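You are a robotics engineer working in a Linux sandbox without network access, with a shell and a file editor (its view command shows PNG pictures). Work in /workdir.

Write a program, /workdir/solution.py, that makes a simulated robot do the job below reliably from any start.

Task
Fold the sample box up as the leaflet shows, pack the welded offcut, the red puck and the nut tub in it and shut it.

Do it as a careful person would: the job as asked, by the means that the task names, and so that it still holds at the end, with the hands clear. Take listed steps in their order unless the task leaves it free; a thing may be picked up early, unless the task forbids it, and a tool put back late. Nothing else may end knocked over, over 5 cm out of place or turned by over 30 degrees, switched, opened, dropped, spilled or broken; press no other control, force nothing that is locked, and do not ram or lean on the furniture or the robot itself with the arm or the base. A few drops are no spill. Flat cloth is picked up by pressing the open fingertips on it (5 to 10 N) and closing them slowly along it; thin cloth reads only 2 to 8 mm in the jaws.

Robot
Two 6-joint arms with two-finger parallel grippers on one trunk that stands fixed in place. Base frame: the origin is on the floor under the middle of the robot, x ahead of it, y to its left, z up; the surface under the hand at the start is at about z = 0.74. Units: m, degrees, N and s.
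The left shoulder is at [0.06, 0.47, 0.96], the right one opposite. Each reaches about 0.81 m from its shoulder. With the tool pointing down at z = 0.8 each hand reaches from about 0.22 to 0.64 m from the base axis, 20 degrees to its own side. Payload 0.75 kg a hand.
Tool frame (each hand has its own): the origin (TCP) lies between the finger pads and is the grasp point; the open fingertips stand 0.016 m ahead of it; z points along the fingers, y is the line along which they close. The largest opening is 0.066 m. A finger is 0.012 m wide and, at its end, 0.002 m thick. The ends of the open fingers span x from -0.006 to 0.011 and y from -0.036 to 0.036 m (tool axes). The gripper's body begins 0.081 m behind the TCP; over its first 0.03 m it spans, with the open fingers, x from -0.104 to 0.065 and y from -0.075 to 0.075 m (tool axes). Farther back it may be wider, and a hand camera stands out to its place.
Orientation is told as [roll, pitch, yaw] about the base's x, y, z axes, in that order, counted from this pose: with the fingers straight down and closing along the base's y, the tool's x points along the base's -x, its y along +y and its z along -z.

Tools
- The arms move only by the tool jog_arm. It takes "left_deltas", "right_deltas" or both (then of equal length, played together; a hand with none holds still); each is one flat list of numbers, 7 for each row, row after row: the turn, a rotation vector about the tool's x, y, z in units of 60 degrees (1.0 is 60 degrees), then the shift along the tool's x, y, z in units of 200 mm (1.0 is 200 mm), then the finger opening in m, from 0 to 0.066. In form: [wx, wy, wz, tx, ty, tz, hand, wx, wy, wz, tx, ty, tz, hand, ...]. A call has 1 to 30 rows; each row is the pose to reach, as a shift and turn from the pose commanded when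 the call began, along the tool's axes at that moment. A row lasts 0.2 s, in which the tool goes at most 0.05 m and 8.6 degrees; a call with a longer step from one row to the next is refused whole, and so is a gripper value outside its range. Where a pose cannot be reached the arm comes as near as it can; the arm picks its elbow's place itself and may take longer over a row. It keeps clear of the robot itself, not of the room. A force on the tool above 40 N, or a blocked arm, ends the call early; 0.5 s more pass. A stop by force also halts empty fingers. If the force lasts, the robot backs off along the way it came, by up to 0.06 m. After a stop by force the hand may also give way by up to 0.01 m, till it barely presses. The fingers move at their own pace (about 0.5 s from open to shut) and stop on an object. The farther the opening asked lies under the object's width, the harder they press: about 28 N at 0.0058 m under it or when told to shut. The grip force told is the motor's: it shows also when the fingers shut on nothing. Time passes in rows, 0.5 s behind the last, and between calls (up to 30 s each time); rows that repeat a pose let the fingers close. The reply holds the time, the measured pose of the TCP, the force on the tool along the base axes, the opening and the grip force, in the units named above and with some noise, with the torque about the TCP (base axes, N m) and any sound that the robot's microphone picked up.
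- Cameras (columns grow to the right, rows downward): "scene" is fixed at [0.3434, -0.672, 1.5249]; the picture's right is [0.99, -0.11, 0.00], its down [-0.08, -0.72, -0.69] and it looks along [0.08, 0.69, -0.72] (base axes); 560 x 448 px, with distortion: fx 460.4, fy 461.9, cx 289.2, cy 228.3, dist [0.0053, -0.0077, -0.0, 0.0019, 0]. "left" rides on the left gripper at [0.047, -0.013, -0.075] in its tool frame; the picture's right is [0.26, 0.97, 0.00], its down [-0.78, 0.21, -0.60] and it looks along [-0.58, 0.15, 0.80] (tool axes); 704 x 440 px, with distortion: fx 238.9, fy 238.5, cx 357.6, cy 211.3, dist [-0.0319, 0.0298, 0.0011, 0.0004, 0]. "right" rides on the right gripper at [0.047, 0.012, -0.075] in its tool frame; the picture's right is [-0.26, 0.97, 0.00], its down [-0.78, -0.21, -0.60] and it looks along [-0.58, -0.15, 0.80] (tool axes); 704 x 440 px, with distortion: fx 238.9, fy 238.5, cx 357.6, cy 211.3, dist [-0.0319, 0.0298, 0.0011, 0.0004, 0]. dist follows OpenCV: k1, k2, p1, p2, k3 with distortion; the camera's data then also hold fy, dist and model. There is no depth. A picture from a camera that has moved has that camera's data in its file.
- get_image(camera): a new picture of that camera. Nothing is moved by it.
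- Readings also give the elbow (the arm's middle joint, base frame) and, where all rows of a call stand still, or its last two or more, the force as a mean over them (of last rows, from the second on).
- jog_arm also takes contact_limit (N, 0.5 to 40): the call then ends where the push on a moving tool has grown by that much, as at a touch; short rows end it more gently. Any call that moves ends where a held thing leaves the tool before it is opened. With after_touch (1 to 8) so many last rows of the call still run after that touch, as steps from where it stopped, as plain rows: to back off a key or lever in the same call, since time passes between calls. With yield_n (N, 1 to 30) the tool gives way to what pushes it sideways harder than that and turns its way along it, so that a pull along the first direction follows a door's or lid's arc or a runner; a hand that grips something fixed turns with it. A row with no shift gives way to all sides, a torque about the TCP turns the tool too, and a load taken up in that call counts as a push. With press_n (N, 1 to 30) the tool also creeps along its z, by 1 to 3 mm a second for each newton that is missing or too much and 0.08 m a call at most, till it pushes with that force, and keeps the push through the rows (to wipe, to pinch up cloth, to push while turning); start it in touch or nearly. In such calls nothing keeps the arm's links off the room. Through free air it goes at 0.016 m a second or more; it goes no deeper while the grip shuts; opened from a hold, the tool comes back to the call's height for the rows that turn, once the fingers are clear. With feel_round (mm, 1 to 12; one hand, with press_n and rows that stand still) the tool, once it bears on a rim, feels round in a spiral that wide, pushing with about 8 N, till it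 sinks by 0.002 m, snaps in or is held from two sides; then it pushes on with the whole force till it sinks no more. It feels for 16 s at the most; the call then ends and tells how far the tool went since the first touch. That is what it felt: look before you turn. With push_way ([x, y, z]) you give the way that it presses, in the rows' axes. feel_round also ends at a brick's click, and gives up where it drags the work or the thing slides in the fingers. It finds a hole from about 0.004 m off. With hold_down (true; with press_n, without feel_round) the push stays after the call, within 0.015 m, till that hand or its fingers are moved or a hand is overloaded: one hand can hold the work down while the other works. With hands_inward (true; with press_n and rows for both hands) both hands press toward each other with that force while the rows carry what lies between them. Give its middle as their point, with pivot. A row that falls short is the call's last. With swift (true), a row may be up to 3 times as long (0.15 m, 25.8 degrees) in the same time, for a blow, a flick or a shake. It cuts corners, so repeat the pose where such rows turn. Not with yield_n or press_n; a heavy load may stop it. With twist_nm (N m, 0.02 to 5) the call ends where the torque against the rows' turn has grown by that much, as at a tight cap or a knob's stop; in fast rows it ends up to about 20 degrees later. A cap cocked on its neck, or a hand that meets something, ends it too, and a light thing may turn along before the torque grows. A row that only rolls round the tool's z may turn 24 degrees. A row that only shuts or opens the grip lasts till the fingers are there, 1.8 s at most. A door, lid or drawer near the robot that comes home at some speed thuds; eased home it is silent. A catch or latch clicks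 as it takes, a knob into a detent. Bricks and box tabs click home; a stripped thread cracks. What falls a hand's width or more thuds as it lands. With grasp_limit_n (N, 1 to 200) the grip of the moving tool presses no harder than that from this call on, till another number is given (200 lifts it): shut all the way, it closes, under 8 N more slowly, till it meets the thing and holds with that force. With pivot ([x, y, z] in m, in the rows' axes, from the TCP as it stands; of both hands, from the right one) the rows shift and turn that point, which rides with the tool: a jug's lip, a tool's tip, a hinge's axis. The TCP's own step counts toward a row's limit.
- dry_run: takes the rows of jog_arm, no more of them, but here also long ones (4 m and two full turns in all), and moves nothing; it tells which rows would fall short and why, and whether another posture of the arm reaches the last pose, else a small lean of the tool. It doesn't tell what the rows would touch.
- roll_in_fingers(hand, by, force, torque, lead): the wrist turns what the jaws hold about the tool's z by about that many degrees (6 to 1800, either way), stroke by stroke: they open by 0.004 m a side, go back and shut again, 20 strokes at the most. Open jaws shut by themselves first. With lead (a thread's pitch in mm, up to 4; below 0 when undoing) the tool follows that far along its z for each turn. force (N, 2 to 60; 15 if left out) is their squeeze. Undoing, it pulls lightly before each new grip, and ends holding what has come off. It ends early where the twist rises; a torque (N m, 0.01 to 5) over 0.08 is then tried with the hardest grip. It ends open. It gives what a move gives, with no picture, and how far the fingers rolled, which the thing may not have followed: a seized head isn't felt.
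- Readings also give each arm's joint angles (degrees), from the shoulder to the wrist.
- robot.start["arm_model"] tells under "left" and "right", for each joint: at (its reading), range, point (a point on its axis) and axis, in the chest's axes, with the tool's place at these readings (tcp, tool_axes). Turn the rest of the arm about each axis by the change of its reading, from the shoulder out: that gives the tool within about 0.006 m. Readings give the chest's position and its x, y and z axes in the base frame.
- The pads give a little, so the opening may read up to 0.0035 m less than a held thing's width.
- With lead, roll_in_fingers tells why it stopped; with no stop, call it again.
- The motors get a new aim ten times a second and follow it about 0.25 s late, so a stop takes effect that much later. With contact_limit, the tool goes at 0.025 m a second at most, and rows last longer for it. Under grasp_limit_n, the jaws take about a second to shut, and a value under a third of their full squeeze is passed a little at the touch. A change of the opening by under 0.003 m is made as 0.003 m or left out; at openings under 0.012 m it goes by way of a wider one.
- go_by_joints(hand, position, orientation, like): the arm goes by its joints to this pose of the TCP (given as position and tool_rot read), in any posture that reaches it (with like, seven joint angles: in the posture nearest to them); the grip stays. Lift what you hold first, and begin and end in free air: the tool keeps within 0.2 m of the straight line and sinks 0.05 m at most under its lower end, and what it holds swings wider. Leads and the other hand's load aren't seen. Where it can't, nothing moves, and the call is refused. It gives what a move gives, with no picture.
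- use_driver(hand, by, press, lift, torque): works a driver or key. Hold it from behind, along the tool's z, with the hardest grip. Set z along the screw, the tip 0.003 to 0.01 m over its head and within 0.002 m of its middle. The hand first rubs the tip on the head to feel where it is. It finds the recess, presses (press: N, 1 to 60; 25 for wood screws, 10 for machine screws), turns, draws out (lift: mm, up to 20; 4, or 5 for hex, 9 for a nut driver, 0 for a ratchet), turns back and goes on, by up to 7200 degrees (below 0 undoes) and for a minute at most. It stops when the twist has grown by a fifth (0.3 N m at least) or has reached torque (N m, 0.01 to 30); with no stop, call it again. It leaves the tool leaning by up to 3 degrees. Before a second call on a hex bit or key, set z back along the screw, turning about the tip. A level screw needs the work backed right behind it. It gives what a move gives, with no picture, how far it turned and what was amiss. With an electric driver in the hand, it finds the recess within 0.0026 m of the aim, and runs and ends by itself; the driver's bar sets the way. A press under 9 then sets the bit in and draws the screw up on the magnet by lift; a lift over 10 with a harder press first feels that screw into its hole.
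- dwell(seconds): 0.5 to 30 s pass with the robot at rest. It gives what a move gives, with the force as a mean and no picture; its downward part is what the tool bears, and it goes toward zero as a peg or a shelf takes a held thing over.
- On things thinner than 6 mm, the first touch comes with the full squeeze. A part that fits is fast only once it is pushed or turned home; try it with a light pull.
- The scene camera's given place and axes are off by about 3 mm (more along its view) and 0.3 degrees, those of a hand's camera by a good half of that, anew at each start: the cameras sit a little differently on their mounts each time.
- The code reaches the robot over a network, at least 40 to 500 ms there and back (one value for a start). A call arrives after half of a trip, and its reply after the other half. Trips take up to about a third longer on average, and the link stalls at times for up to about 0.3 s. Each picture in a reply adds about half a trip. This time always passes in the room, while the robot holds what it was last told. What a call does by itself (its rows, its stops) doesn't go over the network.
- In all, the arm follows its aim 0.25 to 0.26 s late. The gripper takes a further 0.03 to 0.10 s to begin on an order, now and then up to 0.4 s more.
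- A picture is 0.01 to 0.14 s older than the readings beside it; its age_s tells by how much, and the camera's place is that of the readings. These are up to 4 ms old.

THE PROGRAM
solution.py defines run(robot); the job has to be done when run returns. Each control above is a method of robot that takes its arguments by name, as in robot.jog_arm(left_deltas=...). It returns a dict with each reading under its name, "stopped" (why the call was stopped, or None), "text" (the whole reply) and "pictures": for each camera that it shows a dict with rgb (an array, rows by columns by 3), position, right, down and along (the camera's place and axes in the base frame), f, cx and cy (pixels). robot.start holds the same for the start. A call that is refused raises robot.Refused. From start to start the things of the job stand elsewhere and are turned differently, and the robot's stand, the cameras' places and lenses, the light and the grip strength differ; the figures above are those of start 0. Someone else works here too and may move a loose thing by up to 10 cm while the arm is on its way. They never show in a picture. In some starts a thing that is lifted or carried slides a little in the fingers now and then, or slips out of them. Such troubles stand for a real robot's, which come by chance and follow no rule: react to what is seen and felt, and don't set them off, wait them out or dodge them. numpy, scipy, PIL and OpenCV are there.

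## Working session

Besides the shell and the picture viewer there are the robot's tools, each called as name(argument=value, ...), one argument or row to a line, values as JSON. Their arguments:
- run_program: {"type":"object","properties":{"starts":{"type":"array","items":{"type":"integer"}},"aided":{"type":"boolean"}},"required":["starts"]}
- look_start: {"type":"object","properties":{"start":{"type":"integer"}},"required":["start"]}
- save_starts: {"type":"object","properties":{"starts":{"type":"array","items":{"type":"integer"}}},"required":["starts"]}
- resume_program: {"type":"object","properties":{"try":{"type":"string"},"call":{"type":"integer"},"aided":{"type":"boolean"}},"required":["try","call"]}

Start 0 reads:
time: 0.0
left_position: [0.2691, 0.1046, 1.0644]
left_tool_rot: [0.7, 0.5, -0.3]
left_force: [0.9, 0.5, -0.2]
left_wrist_torque: [-0.01, -0.02, 0.02]
left_opening: 0.0659
left_grasp_force: 0.1
left_joint angles: [60.2, 12.9, 0.0, 72.3, 0.1, 95.7, 59.9]
left_elbow: [0.122, 0.361, 1.239]
right_position: [0.3138, -0.1615, 1.0481]
right_tool_rot: [-0.6, 0.6, 0.2]
right_force: [-0.3, 0.3, 0.5]
right_wrist_torque: [-0.01, 0.0, 0.04]
right_opening: 0.0659
right_grasp_force: 0.1
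right_joint angles: [50.5, 8.3, 0.0, 81.8, 0.1, 90.7, 50.2]
right_elbow: [0.1251, -0.3911, 1.2481]
chest position: [0.0001, 0.0002, 0.9599]
chest axes: [[1.0, -0.0004, 0.0], [0.0004, 1.0, 0.0], [0.0, 0.0, 1.0]]
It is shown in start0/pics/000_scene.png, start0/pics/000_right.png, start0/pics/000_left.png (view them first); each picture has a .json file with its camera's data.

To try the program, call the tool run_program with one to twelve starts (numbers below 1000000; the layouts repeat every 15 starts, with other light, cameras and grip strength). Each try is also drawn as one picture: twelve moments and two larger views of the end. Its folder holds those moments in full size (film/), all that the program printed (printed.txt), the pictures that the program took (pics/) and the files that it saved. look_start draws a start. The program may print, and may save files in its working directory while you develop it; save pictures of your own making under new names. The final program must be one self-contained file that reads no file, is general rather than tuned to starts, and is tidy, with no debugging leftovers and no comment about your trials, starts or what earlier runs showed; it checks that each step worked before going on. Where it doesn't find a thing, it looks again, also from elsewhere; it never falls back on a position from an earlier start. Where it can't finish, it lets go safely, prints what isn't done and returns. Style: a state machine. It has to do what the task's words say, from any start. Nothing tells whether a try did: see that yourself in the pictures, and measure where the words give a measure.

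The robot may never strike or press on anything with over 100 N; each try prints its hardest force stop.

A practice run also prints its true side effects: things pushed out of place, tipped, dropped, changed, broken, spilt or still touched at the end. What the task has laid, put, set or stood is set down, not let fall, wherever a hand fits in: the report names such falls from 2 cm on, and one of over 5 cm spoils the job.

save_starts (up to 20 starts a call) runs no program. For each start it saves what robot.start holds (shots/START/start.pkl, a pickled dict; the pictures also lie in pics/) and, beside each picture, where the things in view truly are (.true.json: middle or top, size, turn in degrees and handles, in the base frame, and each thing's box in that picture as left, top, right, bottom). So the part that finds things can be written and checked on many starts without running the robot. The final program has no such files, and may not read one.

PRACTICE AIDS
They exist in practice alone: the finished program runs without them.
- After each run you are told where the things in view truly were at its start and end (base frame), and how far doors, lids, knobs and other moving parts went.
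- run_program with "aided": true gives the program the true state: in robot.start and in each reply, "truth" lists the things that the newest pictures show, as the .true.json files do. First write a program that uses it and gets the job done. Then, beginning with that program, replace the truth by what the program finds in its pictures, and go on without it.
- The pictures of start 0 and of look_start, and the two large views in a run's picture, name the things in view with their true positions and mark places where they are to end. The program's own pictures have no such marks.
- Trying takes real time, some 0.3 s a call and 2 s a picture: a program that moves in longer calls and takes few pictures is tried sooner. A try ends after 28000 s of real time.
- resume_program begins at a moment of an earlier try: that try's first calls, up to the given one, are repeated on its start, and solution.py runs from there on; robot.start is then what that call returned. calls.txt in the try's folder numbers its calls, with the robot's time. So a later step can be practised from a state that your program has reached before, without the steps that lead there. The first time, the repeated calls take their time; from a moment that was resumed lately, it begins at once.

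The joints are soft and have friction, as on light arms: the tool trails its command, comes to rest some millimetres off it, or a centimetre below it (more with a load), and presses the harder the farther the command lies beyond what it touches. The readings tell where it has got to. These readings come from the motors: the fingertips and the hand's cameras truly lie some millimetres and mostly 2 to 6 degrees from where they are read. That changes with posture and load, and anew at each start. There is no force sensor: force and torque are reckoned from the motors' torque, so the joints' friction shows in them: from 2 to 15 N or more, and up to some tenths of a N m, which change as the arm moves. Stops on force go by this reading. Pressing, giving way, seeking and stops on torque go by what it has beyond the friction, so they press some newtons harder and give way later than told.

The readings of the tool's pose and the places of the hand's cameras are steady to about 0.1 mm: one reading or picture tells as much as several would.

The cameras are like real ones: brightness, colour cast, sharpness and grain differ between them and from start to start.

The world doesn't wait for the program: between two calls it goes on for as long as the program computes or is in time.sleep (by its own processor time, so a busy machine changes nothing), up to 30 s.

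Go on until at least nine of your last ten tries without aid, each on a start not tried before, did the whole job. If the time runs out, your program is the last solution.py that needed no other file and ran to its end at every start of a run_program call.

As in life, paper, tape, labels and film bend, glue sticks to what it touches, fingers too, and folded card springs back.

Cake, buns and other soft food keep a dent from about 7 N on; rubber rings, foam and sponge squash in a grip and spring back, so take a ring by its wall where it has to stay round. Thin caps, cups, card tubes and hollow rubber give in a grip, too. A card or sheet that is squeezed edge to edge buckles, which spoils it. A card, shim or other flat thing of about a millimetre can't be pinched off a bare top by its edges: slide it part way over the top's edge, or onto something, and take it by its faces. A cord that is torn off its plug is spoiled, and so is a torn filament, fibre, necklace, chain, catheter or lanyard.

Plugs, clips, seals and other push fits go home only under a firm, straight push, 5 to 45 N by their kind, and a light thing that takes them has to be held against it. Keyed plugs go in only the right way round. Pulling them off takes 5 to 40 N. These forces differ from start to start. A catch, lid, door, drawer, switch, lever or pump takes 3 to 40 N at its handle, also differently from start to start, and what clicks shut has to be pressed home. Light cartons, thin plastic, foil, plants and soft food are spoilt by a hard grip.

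```bash
cd /workdir; ls -laR . | head -50; for f in start0/pics/*.json; do echo $f; cat $f; echo; done; nproc; free -g; python3 -c "import cv2, scipy, numpy; print(cv2.__version__, scipy.__version__, numpy.__version__)"
```

```text
.:
total 16
drwxr-xr-x  4 agent agent 4096 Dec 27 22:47 .
drwxr-xr-x 22 root  root  4096 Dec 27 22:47 ..
drwxr-xr-x  2 agent agent 4096 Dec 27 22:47 pics
drwxr-xr-x  3 agent agent 4096 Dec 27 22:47 start0

./pics:
total 8
drwxr-xr-x 2 agent agent 4096 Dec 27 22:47 .
drwxr-xr-x 4 agent agent 4096 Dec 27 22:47 ..

./start0:
total 12
drwxr-xr-x 3 agent agent 4096 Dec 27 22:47 .
drwxr-xr-x 4 agent agent 4096 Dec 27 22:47 ..
drwxr-xr-x 2 agent agent 4096 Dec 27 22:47 pics

./start0/pics:
total 1232
drwxr-xr-x 2 agent agent   4096 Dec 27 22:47 .
drwxr-xr-x 3 agent agent   4096 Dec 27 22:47 ..
-rw-r--r-- 1 agent agent    275 Jan  1  1970 000_left.json
-rw-r--r-- 1 agent agent 380555 Jan  1  1970 000_left.png
-rw-r--r-- 1 agent agent    278 Jan  1  1970 000_right.json
-rw-r--r-- 1 agent agent 446476 Jan  1  1970 000_right.png
-rw-r--r-- 1 agent agent    274 Jan  1  1970 000_scene.json
-rw-r--r-- 1 agent agent 406489 Jan  1  1970 000_scene.png
start0/pics/000_left.json
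{"position": [0.2239, 0.0903, 1.1397], "right": [-0.2522, 0.9676, 0.0142], "down": [0.7815, 0.195, 0.5927], "along": [0.5707, 0.1605, -0.8053], "f": 238.9, "cx": 357.6, "cy": 211.3, "fy": 238.5, "dist": [-0.0319, 0.0298, 0.0011, 0.0004, 0], "model": "radial", "age_s": 0.022}
start0/pics/000_right.json
{"position": [0.2667, -0.1491, 1.123], "right": [0.2519, 0.9676, -0.0121], "down": [0.7822, -0.1962, 0.5913], "along": [0.5698, -0.1584, -0.8064], "f": 238.9, "cx": 357.6, "cy": 211.3, "fy": 238.5, "dist": [-0.0319, 0.0298, 0.0011, 0.0004, 0], "model": "radial", "age_s": 0.022}
start0/pics/000_scene.json
{"position": [0.3434, -0.672, 1.5249], "right": [0.9939, -0.1106, 0.0], "down": [-0.0801, -0.7198, -0.6895], "along": [0.0763, 0.6853, -0.7243], "f": 460.4, "cx": 289.2, "cy": 228.3, "fy": 461.9, "dist": [0.0053, -0.0077, -0.0, 0.0019, 0], "model": "radial", "age_s": 0.089}
2
               total        used        free      shared  buff/cache   available
Mem:               3           0           3           0           0           3
Swap:              0           0           0
4.12.0 1.16.1 2.3.5
```

View /workdir/start0/pics/000_scene.png

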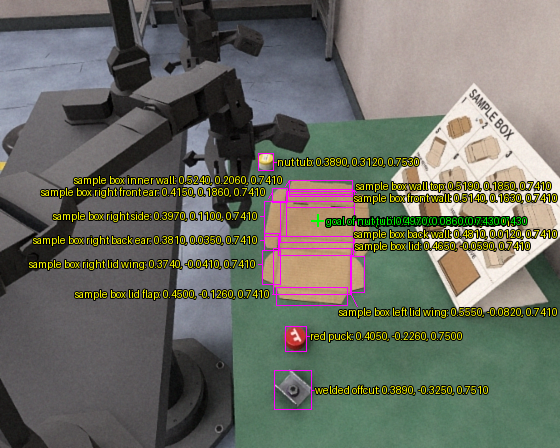

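View /workdir/start0/pics/000_right.png

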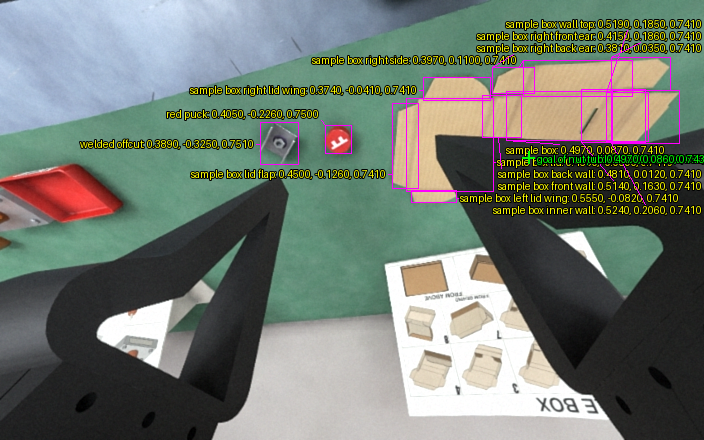

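View /workdir/start0/pics/000_left.png

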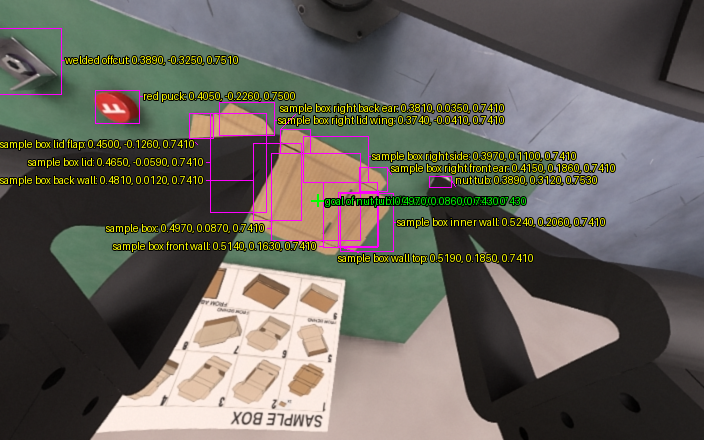

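save_starts(
  starts=[0,1,2,3,4,5,6,7,8,9,10,11,12,13,14],
)

```text
shots/0: start.pkl, pics/000_scene.true.json, pics/000_right.true.json, pics/000_left.true.json
shots/1: start.pkl, pics/000_scene.true.json, pics/000_right.true.json, pics/000_left.true.json
shots/2: start.pkl, pics/000_scene.true.json, pics/000_right.true.json, pics/000_left.true.json
shots/3: start.pkl, pics/000_scene.true.json, pics/000_right.true.json, pics/000_left.true.json
shots/4: start.pkl, pics/000_scene.true.json, pics/000_right.true.json, pics/000_left.true.json
shots/5: start.pkl, pics/000_scene.true.json, pics/000_right.true.json, pics/000_left.true.json
shots/6: start.pkl, pics/000_scene.true.json, pics/000_right.true.json, pics/000_left.true.json
shots/7: start.pkl, pics/000_scene.true.json, pics/000_right.true.json, pics/000_left.true.json
shots/8: start.pkl, pics/000_scene.true.json, pics/000_right.true.json, pics/000_left.true.json
shots/9: start.pkl, pics/000_scene.true.json, pics/000_right.true.json, pics/000_left.true.json
shots/10: start.pkl, pics/000_scene.true.json, pics/000_right.true.json, pics/000_left.true.json
shots/11: start.pkl, pics/000_scene.true.json, pics/000_right.true.json, pics/000_left.true.json
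shots/12: start.pkl, pics/000_scene.true.json, pics/000_right.true.json, pics/000_left.true.json
shots/13: start.pkl, pics/000_scene.true.json, pics/000_right.true.json, pics/000_left.true.json
shots/14: start.pkl, pics/000_scene.true.json, pics/000_right.true.json, pics/000_left.true.json
```

```bash
cd /workdir; ls -R shots/0; cat shots/0/pics/000_scene.true.json; echo; python3 -c "
import pickle
d=pickle.load(open('shots/0/start.pkl','rb'))
for k,v in d.items():
    if k=='pictures':
        for c,p in v.items(): print(c,{kk:(vv.shape if kk=='rgb' else vv) for kk,vv in p.items()})
    else: print(k,':',v)
"
```

```text
shots/0:
pics
start.pkl

shots/0/pics:
000_left.json
000_left.png
000_left.true.json
000_right.json
000_right.png
000_right.true.json
000_scene.json
000_scene.png
000_scene.true.json
{"time_s": 0.0, "things": [{"name": "sample box", "centre": [0.497, 0.087, 0.741], "size": [0.168, 0.118, 0.003], "yaw": 167.0, "tilt": 0, "foot_top_z": [0.74, 0.743], "box": [280, 201, 354, 242]}, {"name": "welded offcut", "centre": [0.389, -0.325, 0.751], "size": [0.05, 0.04, 0.022], "yaw": -49.0, "tilt": 0, "foot_top_z": [0.74, 0.762], "box": [274, 370, 311, 409]}, {"name": "sample box inside", "top": [0.497, 0.086, 0.743], "size": [0.141, 0.081], "yaw": 167.0}, {"name": "red puck", "centre": [0.405, -0.226, 0.75], "size": [0.04, 0.04, 0.02], "yaw": 108.0, "tilt": 0, "foot_top_z": [0.74, 0.76], "box": [285, 326, 306, 351]}, {"name": "nut tub", "centre": [0.389, 0.312, 0.753], "size": [0.042, 0.042, 0.026], "yaw": -104.0, "tilt": 0, "foot_top_z": [0.74, 0.766], "box": [258, 153, 273, 170]}, {"name": "sample box right lid wing", "centre": [0.374, -0.041, 0.741], "handles": [[0.364, -0.047, 0.741]], "moves": "turns", "axis": [0.22, 0.98, 0.0], "pivot": [0.387, -0.042, 0.741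], "now": 0.0, "shut_open": [90.0, 0.0], "box": [262, 250, 280, 284]}, {"name": "sample box lid flap", "centre": [0.45, -0.126, 0.741], "handles": [[0.448, -0.132, 0.741]], "moves": "turns", "axis": [-0.98, 0.22, 0.0], "pivot": [0.453, -0.112, 0.741], "now": 0.0, "shut_open": [90.0, 0.0], "box": [276, 287, 347, 305]}, {"name": "sample box right side", "centre": [0.397, 0.11, 0.741], "moves": "turns", "axis": [0.22, 0.98, 0.0], "pivot": [0.415, 0.106, 0.741], "now": 0.0, "shut_open": [90.0, 0.0], "box": [264, 201, 286, 236]}, {"name": "sample box right back ear", "centre": [0.381, 0.035, 0.741], "handles": [[0.382, 0.019, 0.741]], "moves": "turns", "axis": [-0.98, 0.22, 0.0], "pivot": [0.385, 0.056, 0.741], "now": 0.0, "shut_open": [90.0, 0.0], "box": [264, 233, 279, 250]}, {"name": "sample box lid", "centre": [0.465, -0.059, 0.741], "moves": "turns", "axis": [-0.98, 0.22, 0.0], "pivot": [0.477, -0.006, 0.741], "now": -0.0, "shut_open": [90.0, 0.0], "box": [273, 248, 351, 294]}, {"name": "sample box right front ear", "centre": [0.415, 0.186, 0.741], "handles": [[0.422, 0.202, 0.741]], "moves": "turns", "axis": [0.98, -0.22, 0.0], "pivot": [0.409, 0.164, 0.741], "now": -0.0, "shut_open": [90.0, 0.0], "box": [272, 188, 287, 202]}, {"name": "sample box back wall", "centre": [0.481, 0.012, 0.741], "moves": "turns", "axis": [-0.98, 0.22, 0.0], "pivot": [0.485, 0.03, 0.741], "now": -0.0, "shut_open": [90.0, 0.0], "box": [278, 236, 353, 255]}, {"name": "sample box left lid wing", "centre": [0.555, -0.082, 0.741], "handles": [[0.561, -0.091, 0.741]], "moves": "turns", "axis": [-0.22, -0.98, 0.0], "pivot": [0.542, -0.077, 0.741], "now": 0.0, "shut_open": [90.0, 0.0], "box": [350, 256, 364, 292]}, {"name": "sample box front wall", "centre": [0.514, 0.163, 0.741], "moves": "turns",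 "axis": [0.98, -0.22, 0.0], "pivot": [0.51, 0.145, 0.741], "now": -0.0, "shut_open": [90.0, 0.0], "box": [286, 191, 354, 207]}, {"name": "sample box wall top", "centre": [0.519, 0.185, 0.741], "moves": "turns", "axis": [0.98, -0.22, 0.0], "pivot": [0.518, 0.181, 0.741], "now": -0.0, "shut_open": [90.0, 0.0], "box": [289, 189, 352, 196]}, {"name": "sample box inner wall", "centre": [0.524, 0.206, 0.741], "handles": [[0.526, 0.215, 0.741]], "moves": "turns", "axis": [0.98, -0.22, 0.0], "pivot": [0.52, 0.188, 0.741], "now": 0.0, "shut_open": [90.0, 0.0], "box": [289, 180, 352, 194]}]}
stopped : None
text : time: 0.0
left_position: [0.2691, 0.1046, 1.0644]
left_tool_rot: [0.7, 0.5, -0.3]
left_force: [0.9, 0.5, -0.2]
left_wrist_torque: [-0.01, -0.02, 0.02]
left_opening: 0.0659
left_grasp_force: 0.1
left_joint angles: [60.2, 12.9, 0.0, 72.3, 0.1, 95.7, 59.9]
left_elbow: [0.122, 0.361, 1.239]
right_position: [0.3138, -0.1615, 1.0481]
right_tool_rot: [-0.6, 0.6, 0.2]
right_force: [-0.3, 0.3, 0.5]
right_wrist_torque: [-0.01, 0.0, 0.04]
right_opening: 0.0659
right_grasp_force: 0.1
right_joint angles: [50.5, 8.3, 0.0, 81.8, 0.1, 90.7, 50.2]
right_elbow: [0.1251, -0.3911, 1.2481]
chest position: [0.0001, 0.0002, 0.9599]
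chest axes: [[1.0, -0.0004, 0.0], [0.0004, 1.0, 0.0], [0.0, 0.0, 1.0]]
time : 0.0
left_position : [0.2691, 0.1046, 1.0644]
left_tool_rot : [0.7, 0.5, -0.3]
left_force : [0.9, 0.5, -0.2]
left_wrist_torque : [-0.01, -0.02, 0.02]
left_opening : 0.0659
left_grasp_force : 0.1
left_joint angles : [60.2, 12.9, 0.0, 72.3, 0.1, 95.7, 59.9]
left_elbow : [0.122, 0.361, 1.239]
right_position : [0.3138, -0.1615, 1.0481]
right_tool_rot : [-0.6, 0.6, 0.2]
right_force : [-0.3, 0.3, 0.5]
right_wrist_torque : [-0.01, 0.0, 0.04]
right_opening : 0.0659
right_grasp_force : 0.1
right_joint angles : [50.5, 8.3, 0.0, 81.8, 0.1, 90.7, 50.2]
right_elbow : [0.1251, -0.3911, 1.2481]
chest position : [0.0001, 0.0002, 0.9599]
chest axes : [[1.0, -0.0004, 0.0], [0.0004, 1.0, 0.0], [0.0, 0.0, 1.0]]
scene {'position': array([ 0.3434, -0.672 ,  1.5249]), 'right': array([ 0.9939, -0.1106,  0.    ]), 'down': array([-0.0801, -0.7198, -0.6895]), 'along': array([ 0.0763,  0.6853, -0.7243]), 'f': 460.4, 'cx': 289.2, 'cy': 228.3, 'fy': 461.9, 'dist': array([ 0.0053, -0.0077, -0.    ,  0.0019,  0.    ]), 'model': 'radial', 'age_s': 0.089, 'rgb': (448, 560, 3)}
right {'position': array([ 0.2667, -0.1491,  1.123 ]), 'right': array([ 0.2519,  0.9676, -0.0121]), 'down': array([ 0.7822, -0.1962,  0.5913]), 'along': array([ 0.5698, -0.1584, -0.8064]), 'f': 238.9, 'cx': 357.6, 'cy': 211.3, 'fy': 238.5, 'dist': array([-0.0319,  0.0298,  0.0011,  0.0004,  0.    ]), 'model': 'radial', 'age_s': 0.022, 'rgb': (440, 704, 3)}
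left {'position': array([0.2239, 0.0903, 1.1397]), 'right': array([-0.2522,  0.9676,  0.0142]), 'down': array([0.7815, 0.195 , 0.5927]), 'along': array([ 0.5707,  0.1605, -0.8053]), 'f': 238.9, 'cx': 357.6, 'cy': 211.3, 'fy': 238.5, 'dist': array([-0.0319,  0.0298,  0.0011,  0.0004,  0.    ]), 'model': 'radial', 'age_s': 0.022, 'rgb': (440, 704, 3)}
arm_model : {'left': {'at': [60.16, 12.94, 0.0, 72.27, 0.11, 95.7, 59.89], 'range': [[-175.0, 175.0], [-104.0, 70.0], [0.0, 0.0], [2.0, 178.0], [-175.0, 175.0], [-105.0, 126.0], [-175.0, 175.0]], 'point': [[0.06, 0.47, -0.048], [0.06, 0.47, 0.0], [0.06, 0.47, 0.0], [0.1223, 0.3614, 0.279], [0.2215, 0.1885, 0.2957], [0.2711, 0.1021, 0.3041], [0.2701, 0.1034, 0.1994]], 'axis': [[0.0, 0.0, -1.0], [0.8674, 0.4976, 0.0], [0.0, 0.0, 0.0], [0.8674, 0.4976, 0.0], [-0.4959, 0.8644, -0.0835], [0.8675, 0.4975, -0.0019], [0.0096, -0.0129, 0.9999]], 'slides': [False, False, False, False, False, False, False], 'tcp': [0.2692, 0.1046, 0.1044], 'tool_axes': [[-1.0, 0.004, 0.0089], [0.0041, 0.9999, 0.0129], [-0.0088, 0.0129, -0.9999]]}, 'right': {'at': [50.51, 8.34, 0.0, 81.75, 0.13, 90.73, 50.24], 'range': [[-175.0, 175.0], [-104.0, 70.0], [0.0, 0.0], [2.0, 178.0], [-175.0, 175.0], [-105.0, 126.0], [-175.0, 175.0]], 'point': [[0.06, -0.47, -0.0481], [0.06, -0.47, 0.0], [0.06, -0.47, 0.0], [0.1251, -0.3909, 0.2882], [0.2523, -0.2366, 0.2878], [0.3159, -0.1594, 0.2877], [0.3148, -0.1604, 0.1829]], 'axis': [[0.0, 0.0, 1.0], [-0.7718, 0.6359, 0.0], [0.0, 0.0, 0.0], [-0.7718, 0.6359, 0.0], [0.6359, 0.7718, -0.0017], [-0.7718, 0.6359, 0.0022], [-0.0109, -0.0098, -0.9999]], 'slides': [False, False, False, False, False, False, False], 'tcp': [0.3138, -0.1613, 0.088], 'tool_axes': [[-0.9999, -0.004, 0.0102], [-0.0041, 0.9999, -0.0097], [-0.0101, -0.0098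, -0.9999]]}}
```

```bash
cd /workdir; mkdir -p v; python3 -c "
import cv2, numpy as np
ims=[cv2.imread(f'shots/{i}/pics/000_scene.png') for i in range(15)]
print([i.shape for i in ims])
for i,im in enumerate(ims): cv2.putText(im,str(i),(10,30),0,1,(0,255,255),2)
ims.append(ims[0]*0)
H=max(i.shape[0] for i in ims);W=max(i.shape[1] for i in ims)
ims=[cv2.copyMakeBorder(i,0,H-i.shape[0],0,W-i.shape[1],0) for i in ims]
cv2.imwrite('v/all_a.png',np.vstack([np.hstack(ims[0:3]),np.hstack(ims[3:6]),np.hstack(ims[6:9])]))
cv2.imwrite('v/all_b.png',np.vstack([np.hstack(ims[9:12]),np.hstack(ims[12:15])]))
"
```

```text
[(448, 560, 3), (448, 560, 3), (448, 560, 3), (448, 560, 3), (448, 560, 3), (448, 560, 3), (448, 560, 3), (448, 560, 3), (448, 560, 3), (448, 560, 3), (448, 560, 3), (448, 560, 3), (448, 560, 3), (448, 560, 3), (448, 560, 3)]
```

View /workdir/v/all_a.png

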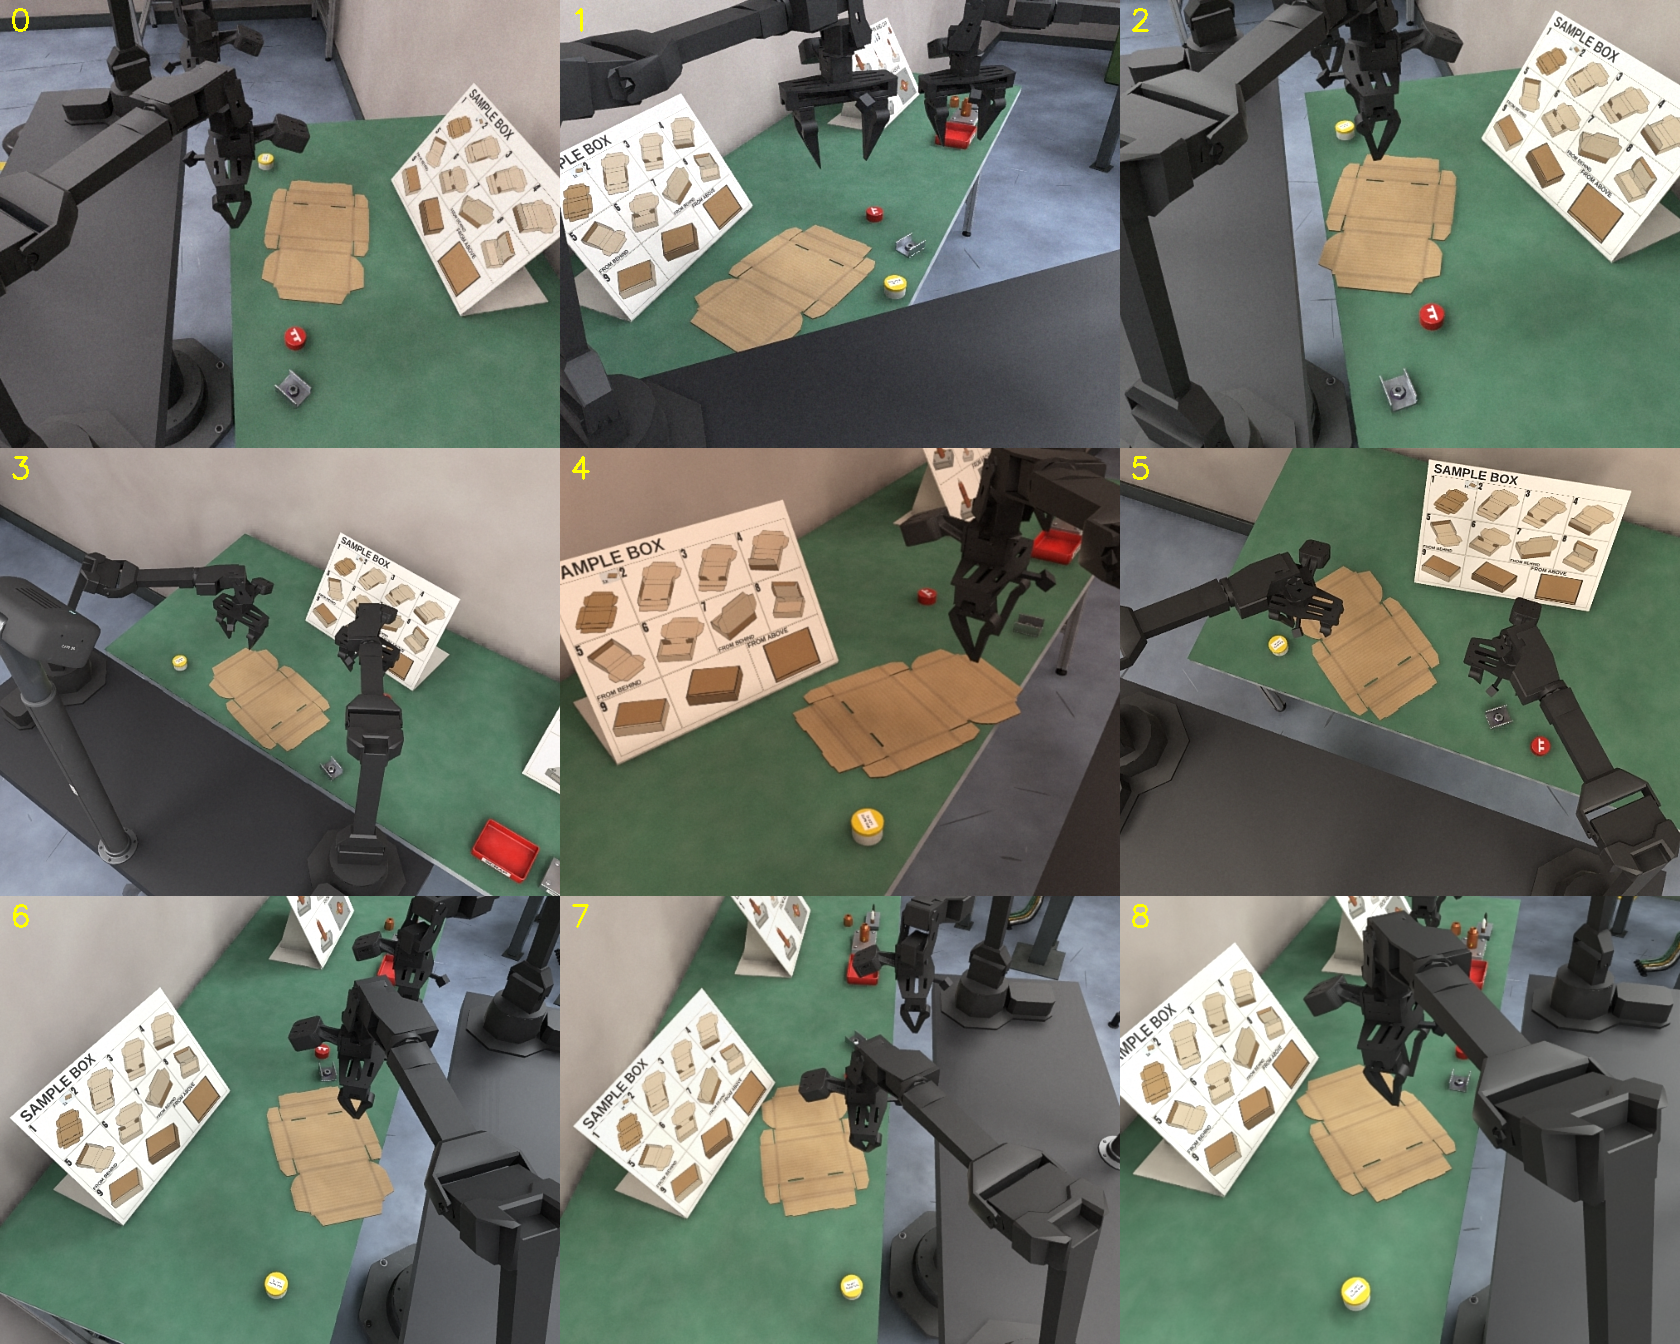

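View /workdir/v/all_b.png

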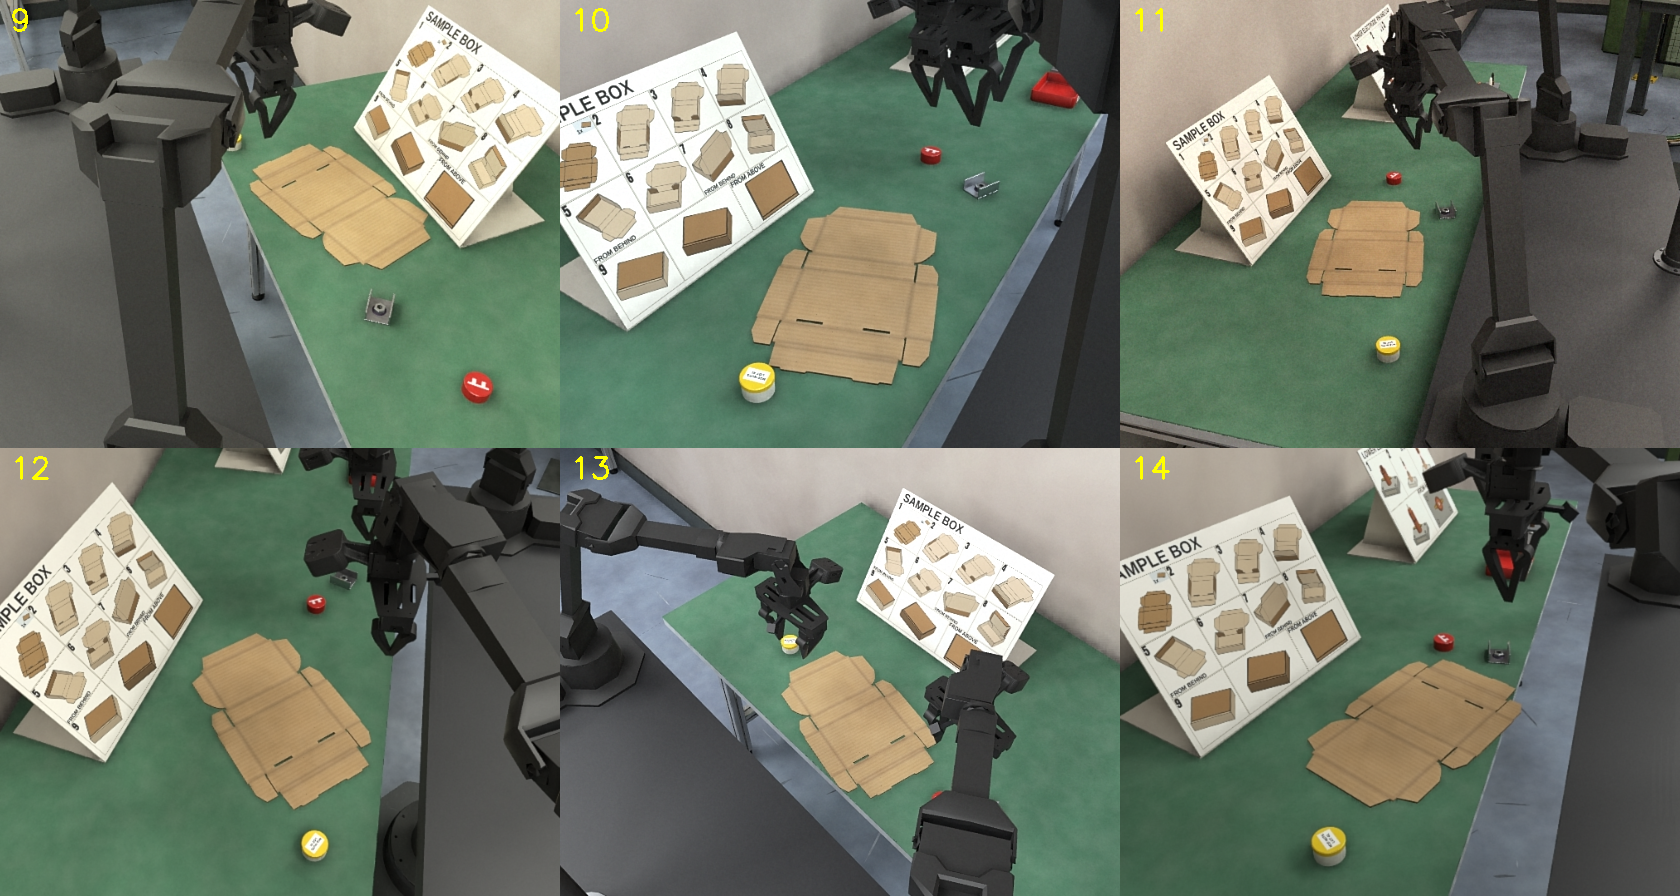

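```bash
cd /workdir; python3 -c "
import json,pickle
for i in range(15):
    T={}
    for c in ['scene','left','right']:
        for t in json.load(open(f'shots/{i}/pics/000_{c}.true.json'))['things']: T[t['name']]=t
    d=pickle.load(open(f'shots/{i}/start.pkl','rb'))
    print(i, d['scene']['position'], d['left_position'], d['right_position'], d['chest position'])
    for n,t in T.items():
        if 'moves' not in t: print('    ',n,t.get('centre',t.get('top')),t['size'],t['yaw'])
"
```

```text
Traceback (most recent call last):
  File "<string>", line 8, in <module>
    print(i, d['scene']['position'], d['left_position'], d['right_position'], d['chest position'])
             ~^^^^^^^^^
KeyError: 'scene'
```

```bash
cd /workdir; python3 -c "
import json,pickle
for i in range(15):
    T={}
    for c in ['scene','left','right']:
        for t in json.load(open(f'shots/{i}/pics/000_{c}.true.json'))['things']: T[t['name']]=t
    d=pickle.load(open(f'shots/{i}/start.pkl','rb'))
    print(i, d['pictures']['scene']['position'], d['pictures']['scene']['f'], d['left_position'], d['right_position'], d['chest position'], d['arm_model']['left']['point'][0], d['arm_model']['right']['point'][0])
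    for n,t in T.items():
        if 'moves' not in t: print('    ',n,t.get('centre',t.get('top')),t['size'],t['yaw'])
print(d.keys())
"
```

```text
0 [ 0.3434 -0.672   1.5249] 460.4 [0.2691, 0.1046, 1.0644] [0.3138, -0.1615, 1.0481] [0.0001, 0.0002, 0.9599] [0.06, 0.47, -0.048] [0.06, -0.47, -0.0481]
     sample box [0.497, 0.087, 0.741] [0.168, 0.118, 0.003] 167.0
     welded offcut [0.389, -0.325, 0.751] [0.05, 0.04, 0.022] -49.0
     sample box inside [0.497, 0.086, 0.743] [0.141, 0.081] 167.0
     red puck [0.405, -0.226, 0.75] [0.04, 0.04, 0.02] 108.0
     nut tub [0.389, 0.312, 0.753] [0.042, 0.042, 0.026] -104.0
1 [-0.3106  0.3241  1.355 ] 483.6 [0.2628, 0.1214, 1.0706] [0.3327, -0.118, 1.0351] [0.0002, 0.0001, 0.9601] [0.06, 0.47, -0.0481] [0.06, -0.47, -0.048]
     sample box [0.441, 0.147, 0.741] [0.168, 0.118, 0.003] 34.0
     welded offcut [0.423, -0.087, 0.751] [0.05, 0.04, 0.022] -68.0
     sample box inside [0.44, 0.148, 0.743] [0.141, 0.081] 34.0
     red puck [0.566, -0.064, 0.75] [0.04, 0.04, 0.02] 170.0
     nut tub [0.31, 0.002, 0.753] [0.042, 0.042, 0.026] -92.0
2 [ 0.2336 -0.7897  1.5028] 574.2 [0.2798, 0.0713, 1.0496] [0.311, -0.1665, 1.063] [0.0001, 0.0, 0.9599] [0.06, 0.47, -0.048] [0.06, -0.47, -0.0481]
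     sample box [0.377, 0.057, 0.741] [0.168, 0.118, 0.003] 161.0
     welded offcut [0.304, -0.361, 0.751] [0.05, 0.04, 0.022] 99.0
     sample box inside [0.377, 0.055, 0.743] [0.141, 0.081] 161.0
     red puck [0.383, -0.244, 0.75] [0.04, 0.04, 0.02] 92.0
     nut tub [0.313, 0.297, 0.753] [0.042, 0.042, 0.026] 27.0
3 [-0.4487 -0.6588  2.1623] 613.2 [0.3458, 0.0683, 0.9917] [0.4103, -0.2592, 1.034] [0.0001, -0.0002, 0.96] [0.06, 0.47, -0.048] [0.06, -0.47, -0.0481]
     sample box [0.378, -0.015, 0.741] [0.168, 0.118, 0.003] -14.0
     welded offcut [0.29, -0.258, 0.751] [0.05, 0.04, 0.022] -110.0
     sample box inside [0.378, -0.014, 0.743] [0.141, 0.081] -14.0
     red puck [0.565, -0.258, 0.75] [0.04, 0.04, 0.02] 38.0
     nut tub [0.324, 0.311, 0.753] [0.042, 0.042, 0.026] -18.0
4 [0.1395 0.7269 1.3799] 607.2 [0.3276, 0.132, 0.9933] [0.3544, -0.2206, 1.0185] [0.0001, 0.0002, 0.96] [0.06, 0.47, -0.048] [0.06, -0.47, -0.0481]
     sample box [0.493, 0.04, 0.741] [0.168, 0.118, 0.003] 152.0
     welded offcut [0.383, -0.331, 0.751] [0.05, 0.04, 0.022] -176.0
     sample box inside [0.492, 0.039, 0.743] [0.141, 0.081] 152.0
     red puck [0.606, -0.334, 0.75] [0.04, 0.04, 0.02] 150.0
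     nut tub [0.399, 0.272, 0.753] [0.042, 0.042, 0.026] -37.0
5 [-0.0217 -0.1378  2.0659] 613.2 [0.3689, 0.1937, 0.9889] [0.3742, -0.1845, 1.0012] [0.0, -0.0001, 0.96] [0.06, 0.47, -0.0481] [0.06, -0.47, -0.048]
     sample box [0.44, 0.095, 0.741] [0.168, 0.118, 0.003] -36.0
     welded offcut [0.389, -0.218, 0.751] [0.05, 0.04, 0.022] -52.0
     sample box inside [0.441, 0.096, 0.743] [0.141, 0.081] -36.0
     red puck [0.356, -0.322, 0.75] [0.04, 0.04, 0.02] -164.0
     nut tub [0.381, 0.308, 0.753] [0.042, 0.042, 0.026] 149.0
6 [0.2856 0.5964 1.593 ] 457.5 [0.3439, 0.0767, 1.0366] [0.3135, -0.1632, 1.0487] [-0.0, 0.0001, 0.9601] [0.06, 0.47, -0.048] [0.06, -0.47, -0.0481]
     sample box [0.429, -0.058, 0.741] [0.168, 0.118, 0.003] 32.0
     welded offcut [0.474, -0.252, 0.751] [0.05, 0.04, 0.022] -65.0
     sample box inside [0.429, -0.057, 0.743] [0.141, 0.081] 32.0
     red puck [0.511, -0.323, 0.75] [0.04, 0.04, 0.02] 6.0
     nut tub [0.405, 0.323, 0.753] [0.042, 0.042, 0.026] -2.0
7 [0.3226 0.5826 1.6529] 454.2 [0.3362, 0.107, 0.9835] [0.2631, -0.1195, 1.0711] [-0.0002, -0.0001, 0.96] [0.06, 0.47, -0.048] [0.06, -0.47, -0.048]
     sample box [0.46, 0.015, 0.741] [0.168, 0.118, 0.003] -164.0
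     welded offcut [0.392, -0.385, 0.751] [0.05, 0.04, 0.022] 136.0
     sample box inside [0.461, 0.013, 0.743] [0.141, 0.081] -164.0
     red puck [0.39, -0.243, 0.75] [0.04, 0.04, 0.02] 54.0
     nut tub [0.341, 0.311, 0.753] [0.042, 0.042, 0.026] 23.0
8 [0.2104 0.6178 1.4631] 506.3 [0.3387, 0.0982, 1.0259] [0.3758, -0.2591, 1.069] [-0.0003, 0.0001, 0.96] [0.06, 0.47, -0.048] [0.06, -0.47, -0.0481]
     sample box [0.421, -0.052, 0.741] [0.168, 0.118, 0.003] -138.0
     welded offcut [0.294, -0.25, 0.751] [0.05, 0.04, 0.022] 89.0
     sample box inside [0.422, -0.053, 0.743] [0.141, 0.081] -138.0
     red puck [0.301, -0.36, 0.75] [0.04, 0.04, 0.02] -86.0
     nut tub [0.37, 0.282, 0.753] [0.042, 0.042, 0.026] 61.0
9 [ 0.0882 -0.723   1.4653] 561.3 [0.3707, 0.191, 0.9917] [0.2691, -0.1042, 1.0687] [0.0, 0.0001, 0.9599] [0.06, 0.47, -0.048] [0.06, -0.47, -0.0481]
     sample box [0.453, 0.092, 0.741] [0.168, 0.118, 0.003] -162.0
     welded offcut [0.422, -0.229, 0.751] [0.05, 0.04, 0.022] -126.0
     sample box inside [0.454, 0.091, 0.743] [0.141, 0.081] -162.0
     red puck [0.487, -0.407, 0.75] [0.04, 0.04, 0.02] -43.0
     nut tub [0.321, 0.301, 0.753] [0.042, 0.042, 0.026] 2.0
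10 [0.0782 0.7109 1.3309] 613.2 [0.2625, 0.1203, 1.0678] [0.4018, -0.1097, 0.9667] [-0.0, 0.0001, 0.9599] [0.06, 0.47, -0.048] [0.06, -0.47, -0.0481]
     sample box [0.404, 0.152, 0.741] [0.168, 0.118, 0.003] -160.0
     welded offcut [0.351, -0.224, 0.751] [0.05, 0.04, 0.022] 65.0
     sample box inside [0.405, 0.151, 0.743] [0.141, 0.081] -160.0
     red puck [0.477, -0.282, 0.75] [0.04, 0.04, 0.02] 1.0
     nut tub [0.42, 0.345, 0.753] [0.042, 0.042, 0.026] 13.0
11 [0.054  1.0303 1.5084] 613.2 [0.2823, 0.0605, 1.0684] [0.3693, -0.1929, 0.9904] [0.0001, -0.0, 0.96] [0.06, 0.47, -0.048] [0.06, -0.47, -0.0481]
     sample box [0.406, -0.003, 0.741] [0.168, 0.118, 0.003] -168.0
     welded offcut [0.278, -0.22, 0.751] [0.05, 0.04, 0.022] 113.0
     sample box inside [0.407, -0.005, 0.743] [0.141, 0.081] -168.0
     red puck [0.441, -0.344, 0.75] [0.04, 0.04, 0.02] -112.0
     nut tub [0.282, 0.275, 0.753] [0.042, 0.042, 0.026] 23.0
12 [0.3213 0.5925 1.6019] 542.1 [0.2748, 0.0897, 1.0598] [0.317, -0.1543, 1.0428] [-0.0, 0.0, 0.96] [0.06, 0.47, -0.048] [0.06, -0.47, -0.0481]
     sample box [0.411, 0.074, 0.741] [0.168, 0.118, 0.003] -138.0
     welded offcut [0.362, -0.333, 0.751] [0.05, 0.04, 0.022] -20.0
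     sample box inside [0.412, 0.073, 0.743] [0.141, 0.081] -138.0
     red puck [0.411, -0.239, 0.75] [0.04, 0.04, 0.02] 31.0
     nut tub [0.333, 0.288, 0.753] [0.042, 0.042, 0.026] 63.0
13 [-0.1128 -0.522   1.8399] 613.2 [0.3349, 0.1108, 1.0042] [0.3797, -0.2456, 0.9955] [-0.0001, -0.0002, 0.9599] [0.06, 0.47, -0.0481] [0.06, -0.47, -0.048]
     sample box [0.418, -0.005, 0.741] [0.168, 0.118, 0.003] -11.0
     welded offcut [0.452, -0.307, 0.751] [0.05, 0.04, 0.022] 140.0
     sample box inside [0.418, -0.003, 0.743] [0.141, 0.081] -11.0
     red puck [0.405, -0.23, 0.75] [0.04, 0.04, 0.02] -86.0
     nut tub [0.454, 0.294, 0.753] [0.042, 0.042, 0.026] -41.0
14 [0.191  0.7277 1.3327] 587.0 [0.2826, 0.0569, 1.0402] [0.3768, -0.2714, 1.0373] [-0.0001, -0.0, 0.9601] [0.06, 0.47, -0.048] [0.06, -0.47, -0.0481]
     sample box [0.405, -0.04, 0.741] [0.168, 0.118, 0.003] -19.0
     welded offcut [0.337, -0.244, 0.751] [0.05, 0.04, 0.022] 103.0
     sample box inside [0.406, -0.039, 0.743] [0.141, 0.081] -19.0
     red puck [0.446, -0.245, 0.75] [0.04, 0.04, 0.02] 137.0
     nut tub [0.442, 0.289, 0.753] [0.042, 0.042, 0.026] -36.0
dict_keys(['stopped', 'text', 'time', 'left_position', 'left_tool_rot', 'left_force', 'left_wrist_torque', 'left_opening', 'left_grasp_force', 'left_joint angles', 'left_elbow', 'right_position', 'right_tool_rot', 'right_force', 'right_wrist_torque', 'right_opening', 'right_grasp_force', 'right_joint angles', 'right_elbow', 'chest position', 'chest axes', 'pictures', 'arm_model'])
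```

```bash
cd /workdir; python3 -c "
import cv2, numpy as np
im=cv2.imread('shots/10/pics/000_scene.png')
cv2.imwrite('v/leaf10.png',cv2.resize(im[20:340,0:270],None,fx=4,fy=4,interpolation=cv2.INTER_CUBIC))
cv2.imwrite('v/blank10.png',cv2.resize(im[190:400,170:400],None,fx=5,fy=5,interpolation=cv2.INTER_CUBIC))
"
python3 -c "
import json,pickle
for i in [5,13,10]:
    T={}
    for c in ['scene','left','right']:
        for t in json.load(open(f'/workdir/shots/{i}/pics/000_{c}.true.json'))['things']: T[t['name']]=t
    import numpy as np
    b=T['sample box'];c=np.array(b['centre']);a=np.radians(b['yaw']);R=np.array([[np.cos(a),-np.sin(a),0],[np.sin(a),np.cos(a),0],[0,0,1]])
    print(i)
    for n,t in T.items():
        if 'moves' in t: print('  ',n,((np.array(t['centre'])-c)@R*1000).round(1),'piv',((np.array(t['pivot'])-c)@R*1000).round(1),'ax',(np.array(t['axis'])@R).round(1),[((np.array(h)-c)@R*1000).round(1) for h in t.get('handles',[])],t['shut_open'])
"
```

```text
5
   sample box left side [-102.4   -0.2    0. ] piv [-83.8  -0.3   0. ] ax [0. 1. 0.] [] [90.0, 0.0]
   sample box left back ear [-102.5   76.4    0. ] piv [-103.6   55.8    0. ] ax [ 1. -0.  0.] [array([-94.2,  92.2,   0. ])] [90.0, 0.0]
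   sample box left front ear [-102.6  -78.3    0. ] piv [-103.3  -55.2    0. ] ax [-1.  0.  0.] [array([-94.7, -96. ,   0. ])] [90.0, 0.0]
   sample box left lid wing [-92.5 152.8   0. ] piv [-79.3 150.    0. ] ax [0. 1. 0.] [array([-100.6,  160.5,    0. ])] [90.0, 0.0]
   sample box back wall [ 0.2 78.   0. ] piv [ 0.1 59.4  0. ] ax [ 1. -0.  0.] [] [90.0, 0.0]
   sample box front wall [ -0.2 -78.    0. ] piv [ -0.1 -59.4   0. ] ax [-1.  0.  0.] [] [90.0, 0.0]
   sample box lid [ -0.5 150.4   0. ] piv [-0.5 96.   0. ] ax [ 1. -0.  0.] [] [90.0, 0.0]
   sample box wall top [-1.000e-01 -1.002e+02  0.000e+00] piv [ -0.3 -96.6   0. ] ax [-1.  0.  0.] [] [90.0, 0.0]
   sample box inner wall [   0.2 -121.     0. ] piv [  -0.6 -103.     0. ] ax [-1.  0.  0.] [array([   0., -131.,    0.])] [90.0, 0.0]
   sample box right front ear [102.8 -78.6   0. ] piv [103.6 -55.8   0. ] ax [-1.  0.  0.] [array([ 98. , -95.7,   0. ])] [90.0, 0.0]
   sample box lid flap [ -0.5 218.4   0. ] piv [1.00e-01 2.04e+02 0.00e+00] ax [ 1. -0.  0.] [array([-2.000e-01,  2.248e+02,  0.000e+00])] [90.0, 0.0]
13
   sample box left back ear [-101.8   78.     0. ] piv [-102.7   56.4    0. ] ax [ 1. -0.  0.] [array([-94.4,  92.7,   0. ])] [90.0, 0.0]
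   sample box left lid wing [-91.9 153.3   0. ] piv [-78.2 150.8   0. ] ax [0. 1. 0.] [array([-99.5, 161. ,   0. ])] [90.0, 0.0]
   sample box left side [-103.     0.4    0. ] piv [-84.7   0.9   0. ] ax [0. 1. 0.] [] [90.0, 0.0]
   sample box back wall [ 0.2 77.5  0. ] piv [-0.3 59.   0. ] ax [ 1. -0.  0.] [] [90.0, 0.0]
   sample box inner wall [  -0.9 -121.4    0. ] piv [  -1.3 -103.2    0. ] ax [-1.  0.  0.] [array([  -0.9, -131.6,    0. ])] [90.0, 0.0]
   sample box lid [  0.4 149.8   0. ] piv [ 0.7 95.9  0. ] ax [ 1. -0.  0.] [] [90.0, 0.0]
   sample box wall top [  -0.9 -100.     0. ] piv [ -0.7 -95.9   0. ] ax [-1.  0.  0.] [] [90.0, 0.0]
   sample box front wall [ -1.2 -77.7   0. ] piv [ -0.7 -59.2   0. ] ax [-1.  0.  0.] [] [90.0, 0.0]
   sample box lid flap [  1.4 218.3   0. ] piv [  1.1 204.    0. ] ax [ 1. -0.  0.] [array([  1. , 225.3,   0. ])] [90.0, 0.0]
   sample box left front ear [-103.   -78.1    0. ] piv [-103.5  -54.7    0. ] ax [-1.  0.  0.] [array([-95.6, -95. ,   0. ])] [90.0, 0.0]
   sample box right front ear [101.9 -79.    0. ] piv [102.7 -56.4   0. ] ax [-1.  0.  0.] [array([ 97.1, -96.2,   0. ])] [90.0, 0.0]
10
   sample box lid flap [  1.9 218.5   0. ] piv [  1.8 203.7   0. ] ax [ 1. -0.  0.] [array([  2. , 224.9,   0. ])] [90.0, 0.0]
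   sample box right lid wing [ 93.7 152.1   0. ] piv [ 80.  149.7   0. ] ax [-0. -1.  0.] [array([101.8, 159.8,   0. ])] [90.0, 0.0]
   sample box lid [  1.2 149.6   0. ] piv [ 0.7 95.5  0. ] ax [ 1. -0.  0.] [] [90.0, 0.0]
   sample box right back ear [102.   75.7   0. ] piv [103.1  55.1   0. ] ax [ 1. -0.  0.] [array([99. , 90.6,  0. ])] [90.0, 0.0]
   sample box back wall [ 0.5 77.5  0. ] piv [ 0.  58.5  0. ] ax [ 1. -0.  0.] [] [90.0, 0.0]
   sample box left lid wing [-92.  153.7   0. ] piv [-78.1 150.8   0. ] ax [0. 1. 0.] [array([-100. ,  160.9,    0. ])] [90.0, 0.0]
   sample box right side [102.8  -1.2   0. ] piv [83.8 -0.7  0. ] ax [-0. -1.  0.] [] [90.0, 0.0]
   sample box right front ear [101.9 -79.7   0. ] piv [102.8 -56.6   0. ] ax [-1.  0.  0.] [array([ 97., -96.,   0.])] [90.0, 0.0]
   sample box left back ear [-101.6   77.4    0. ] piv [-102.8   56.6    0. ] ax [ 1. -0.  0.] [array([-94. ,  92.7,   0. ])] [90.0, 0.0]
   sample box front wall [ -0.9 -78.4   0. ] piv [ -0.4 -59.5   0. ] ax [-1.  0.  0.] [] [90.0, 0.0]
   sample box wall top [ -1.1 -99.6   0. ] piv [ -1.1 -96.5   0. ] ax [-1.  0.  0.] [] [90.0, 0.0]
```

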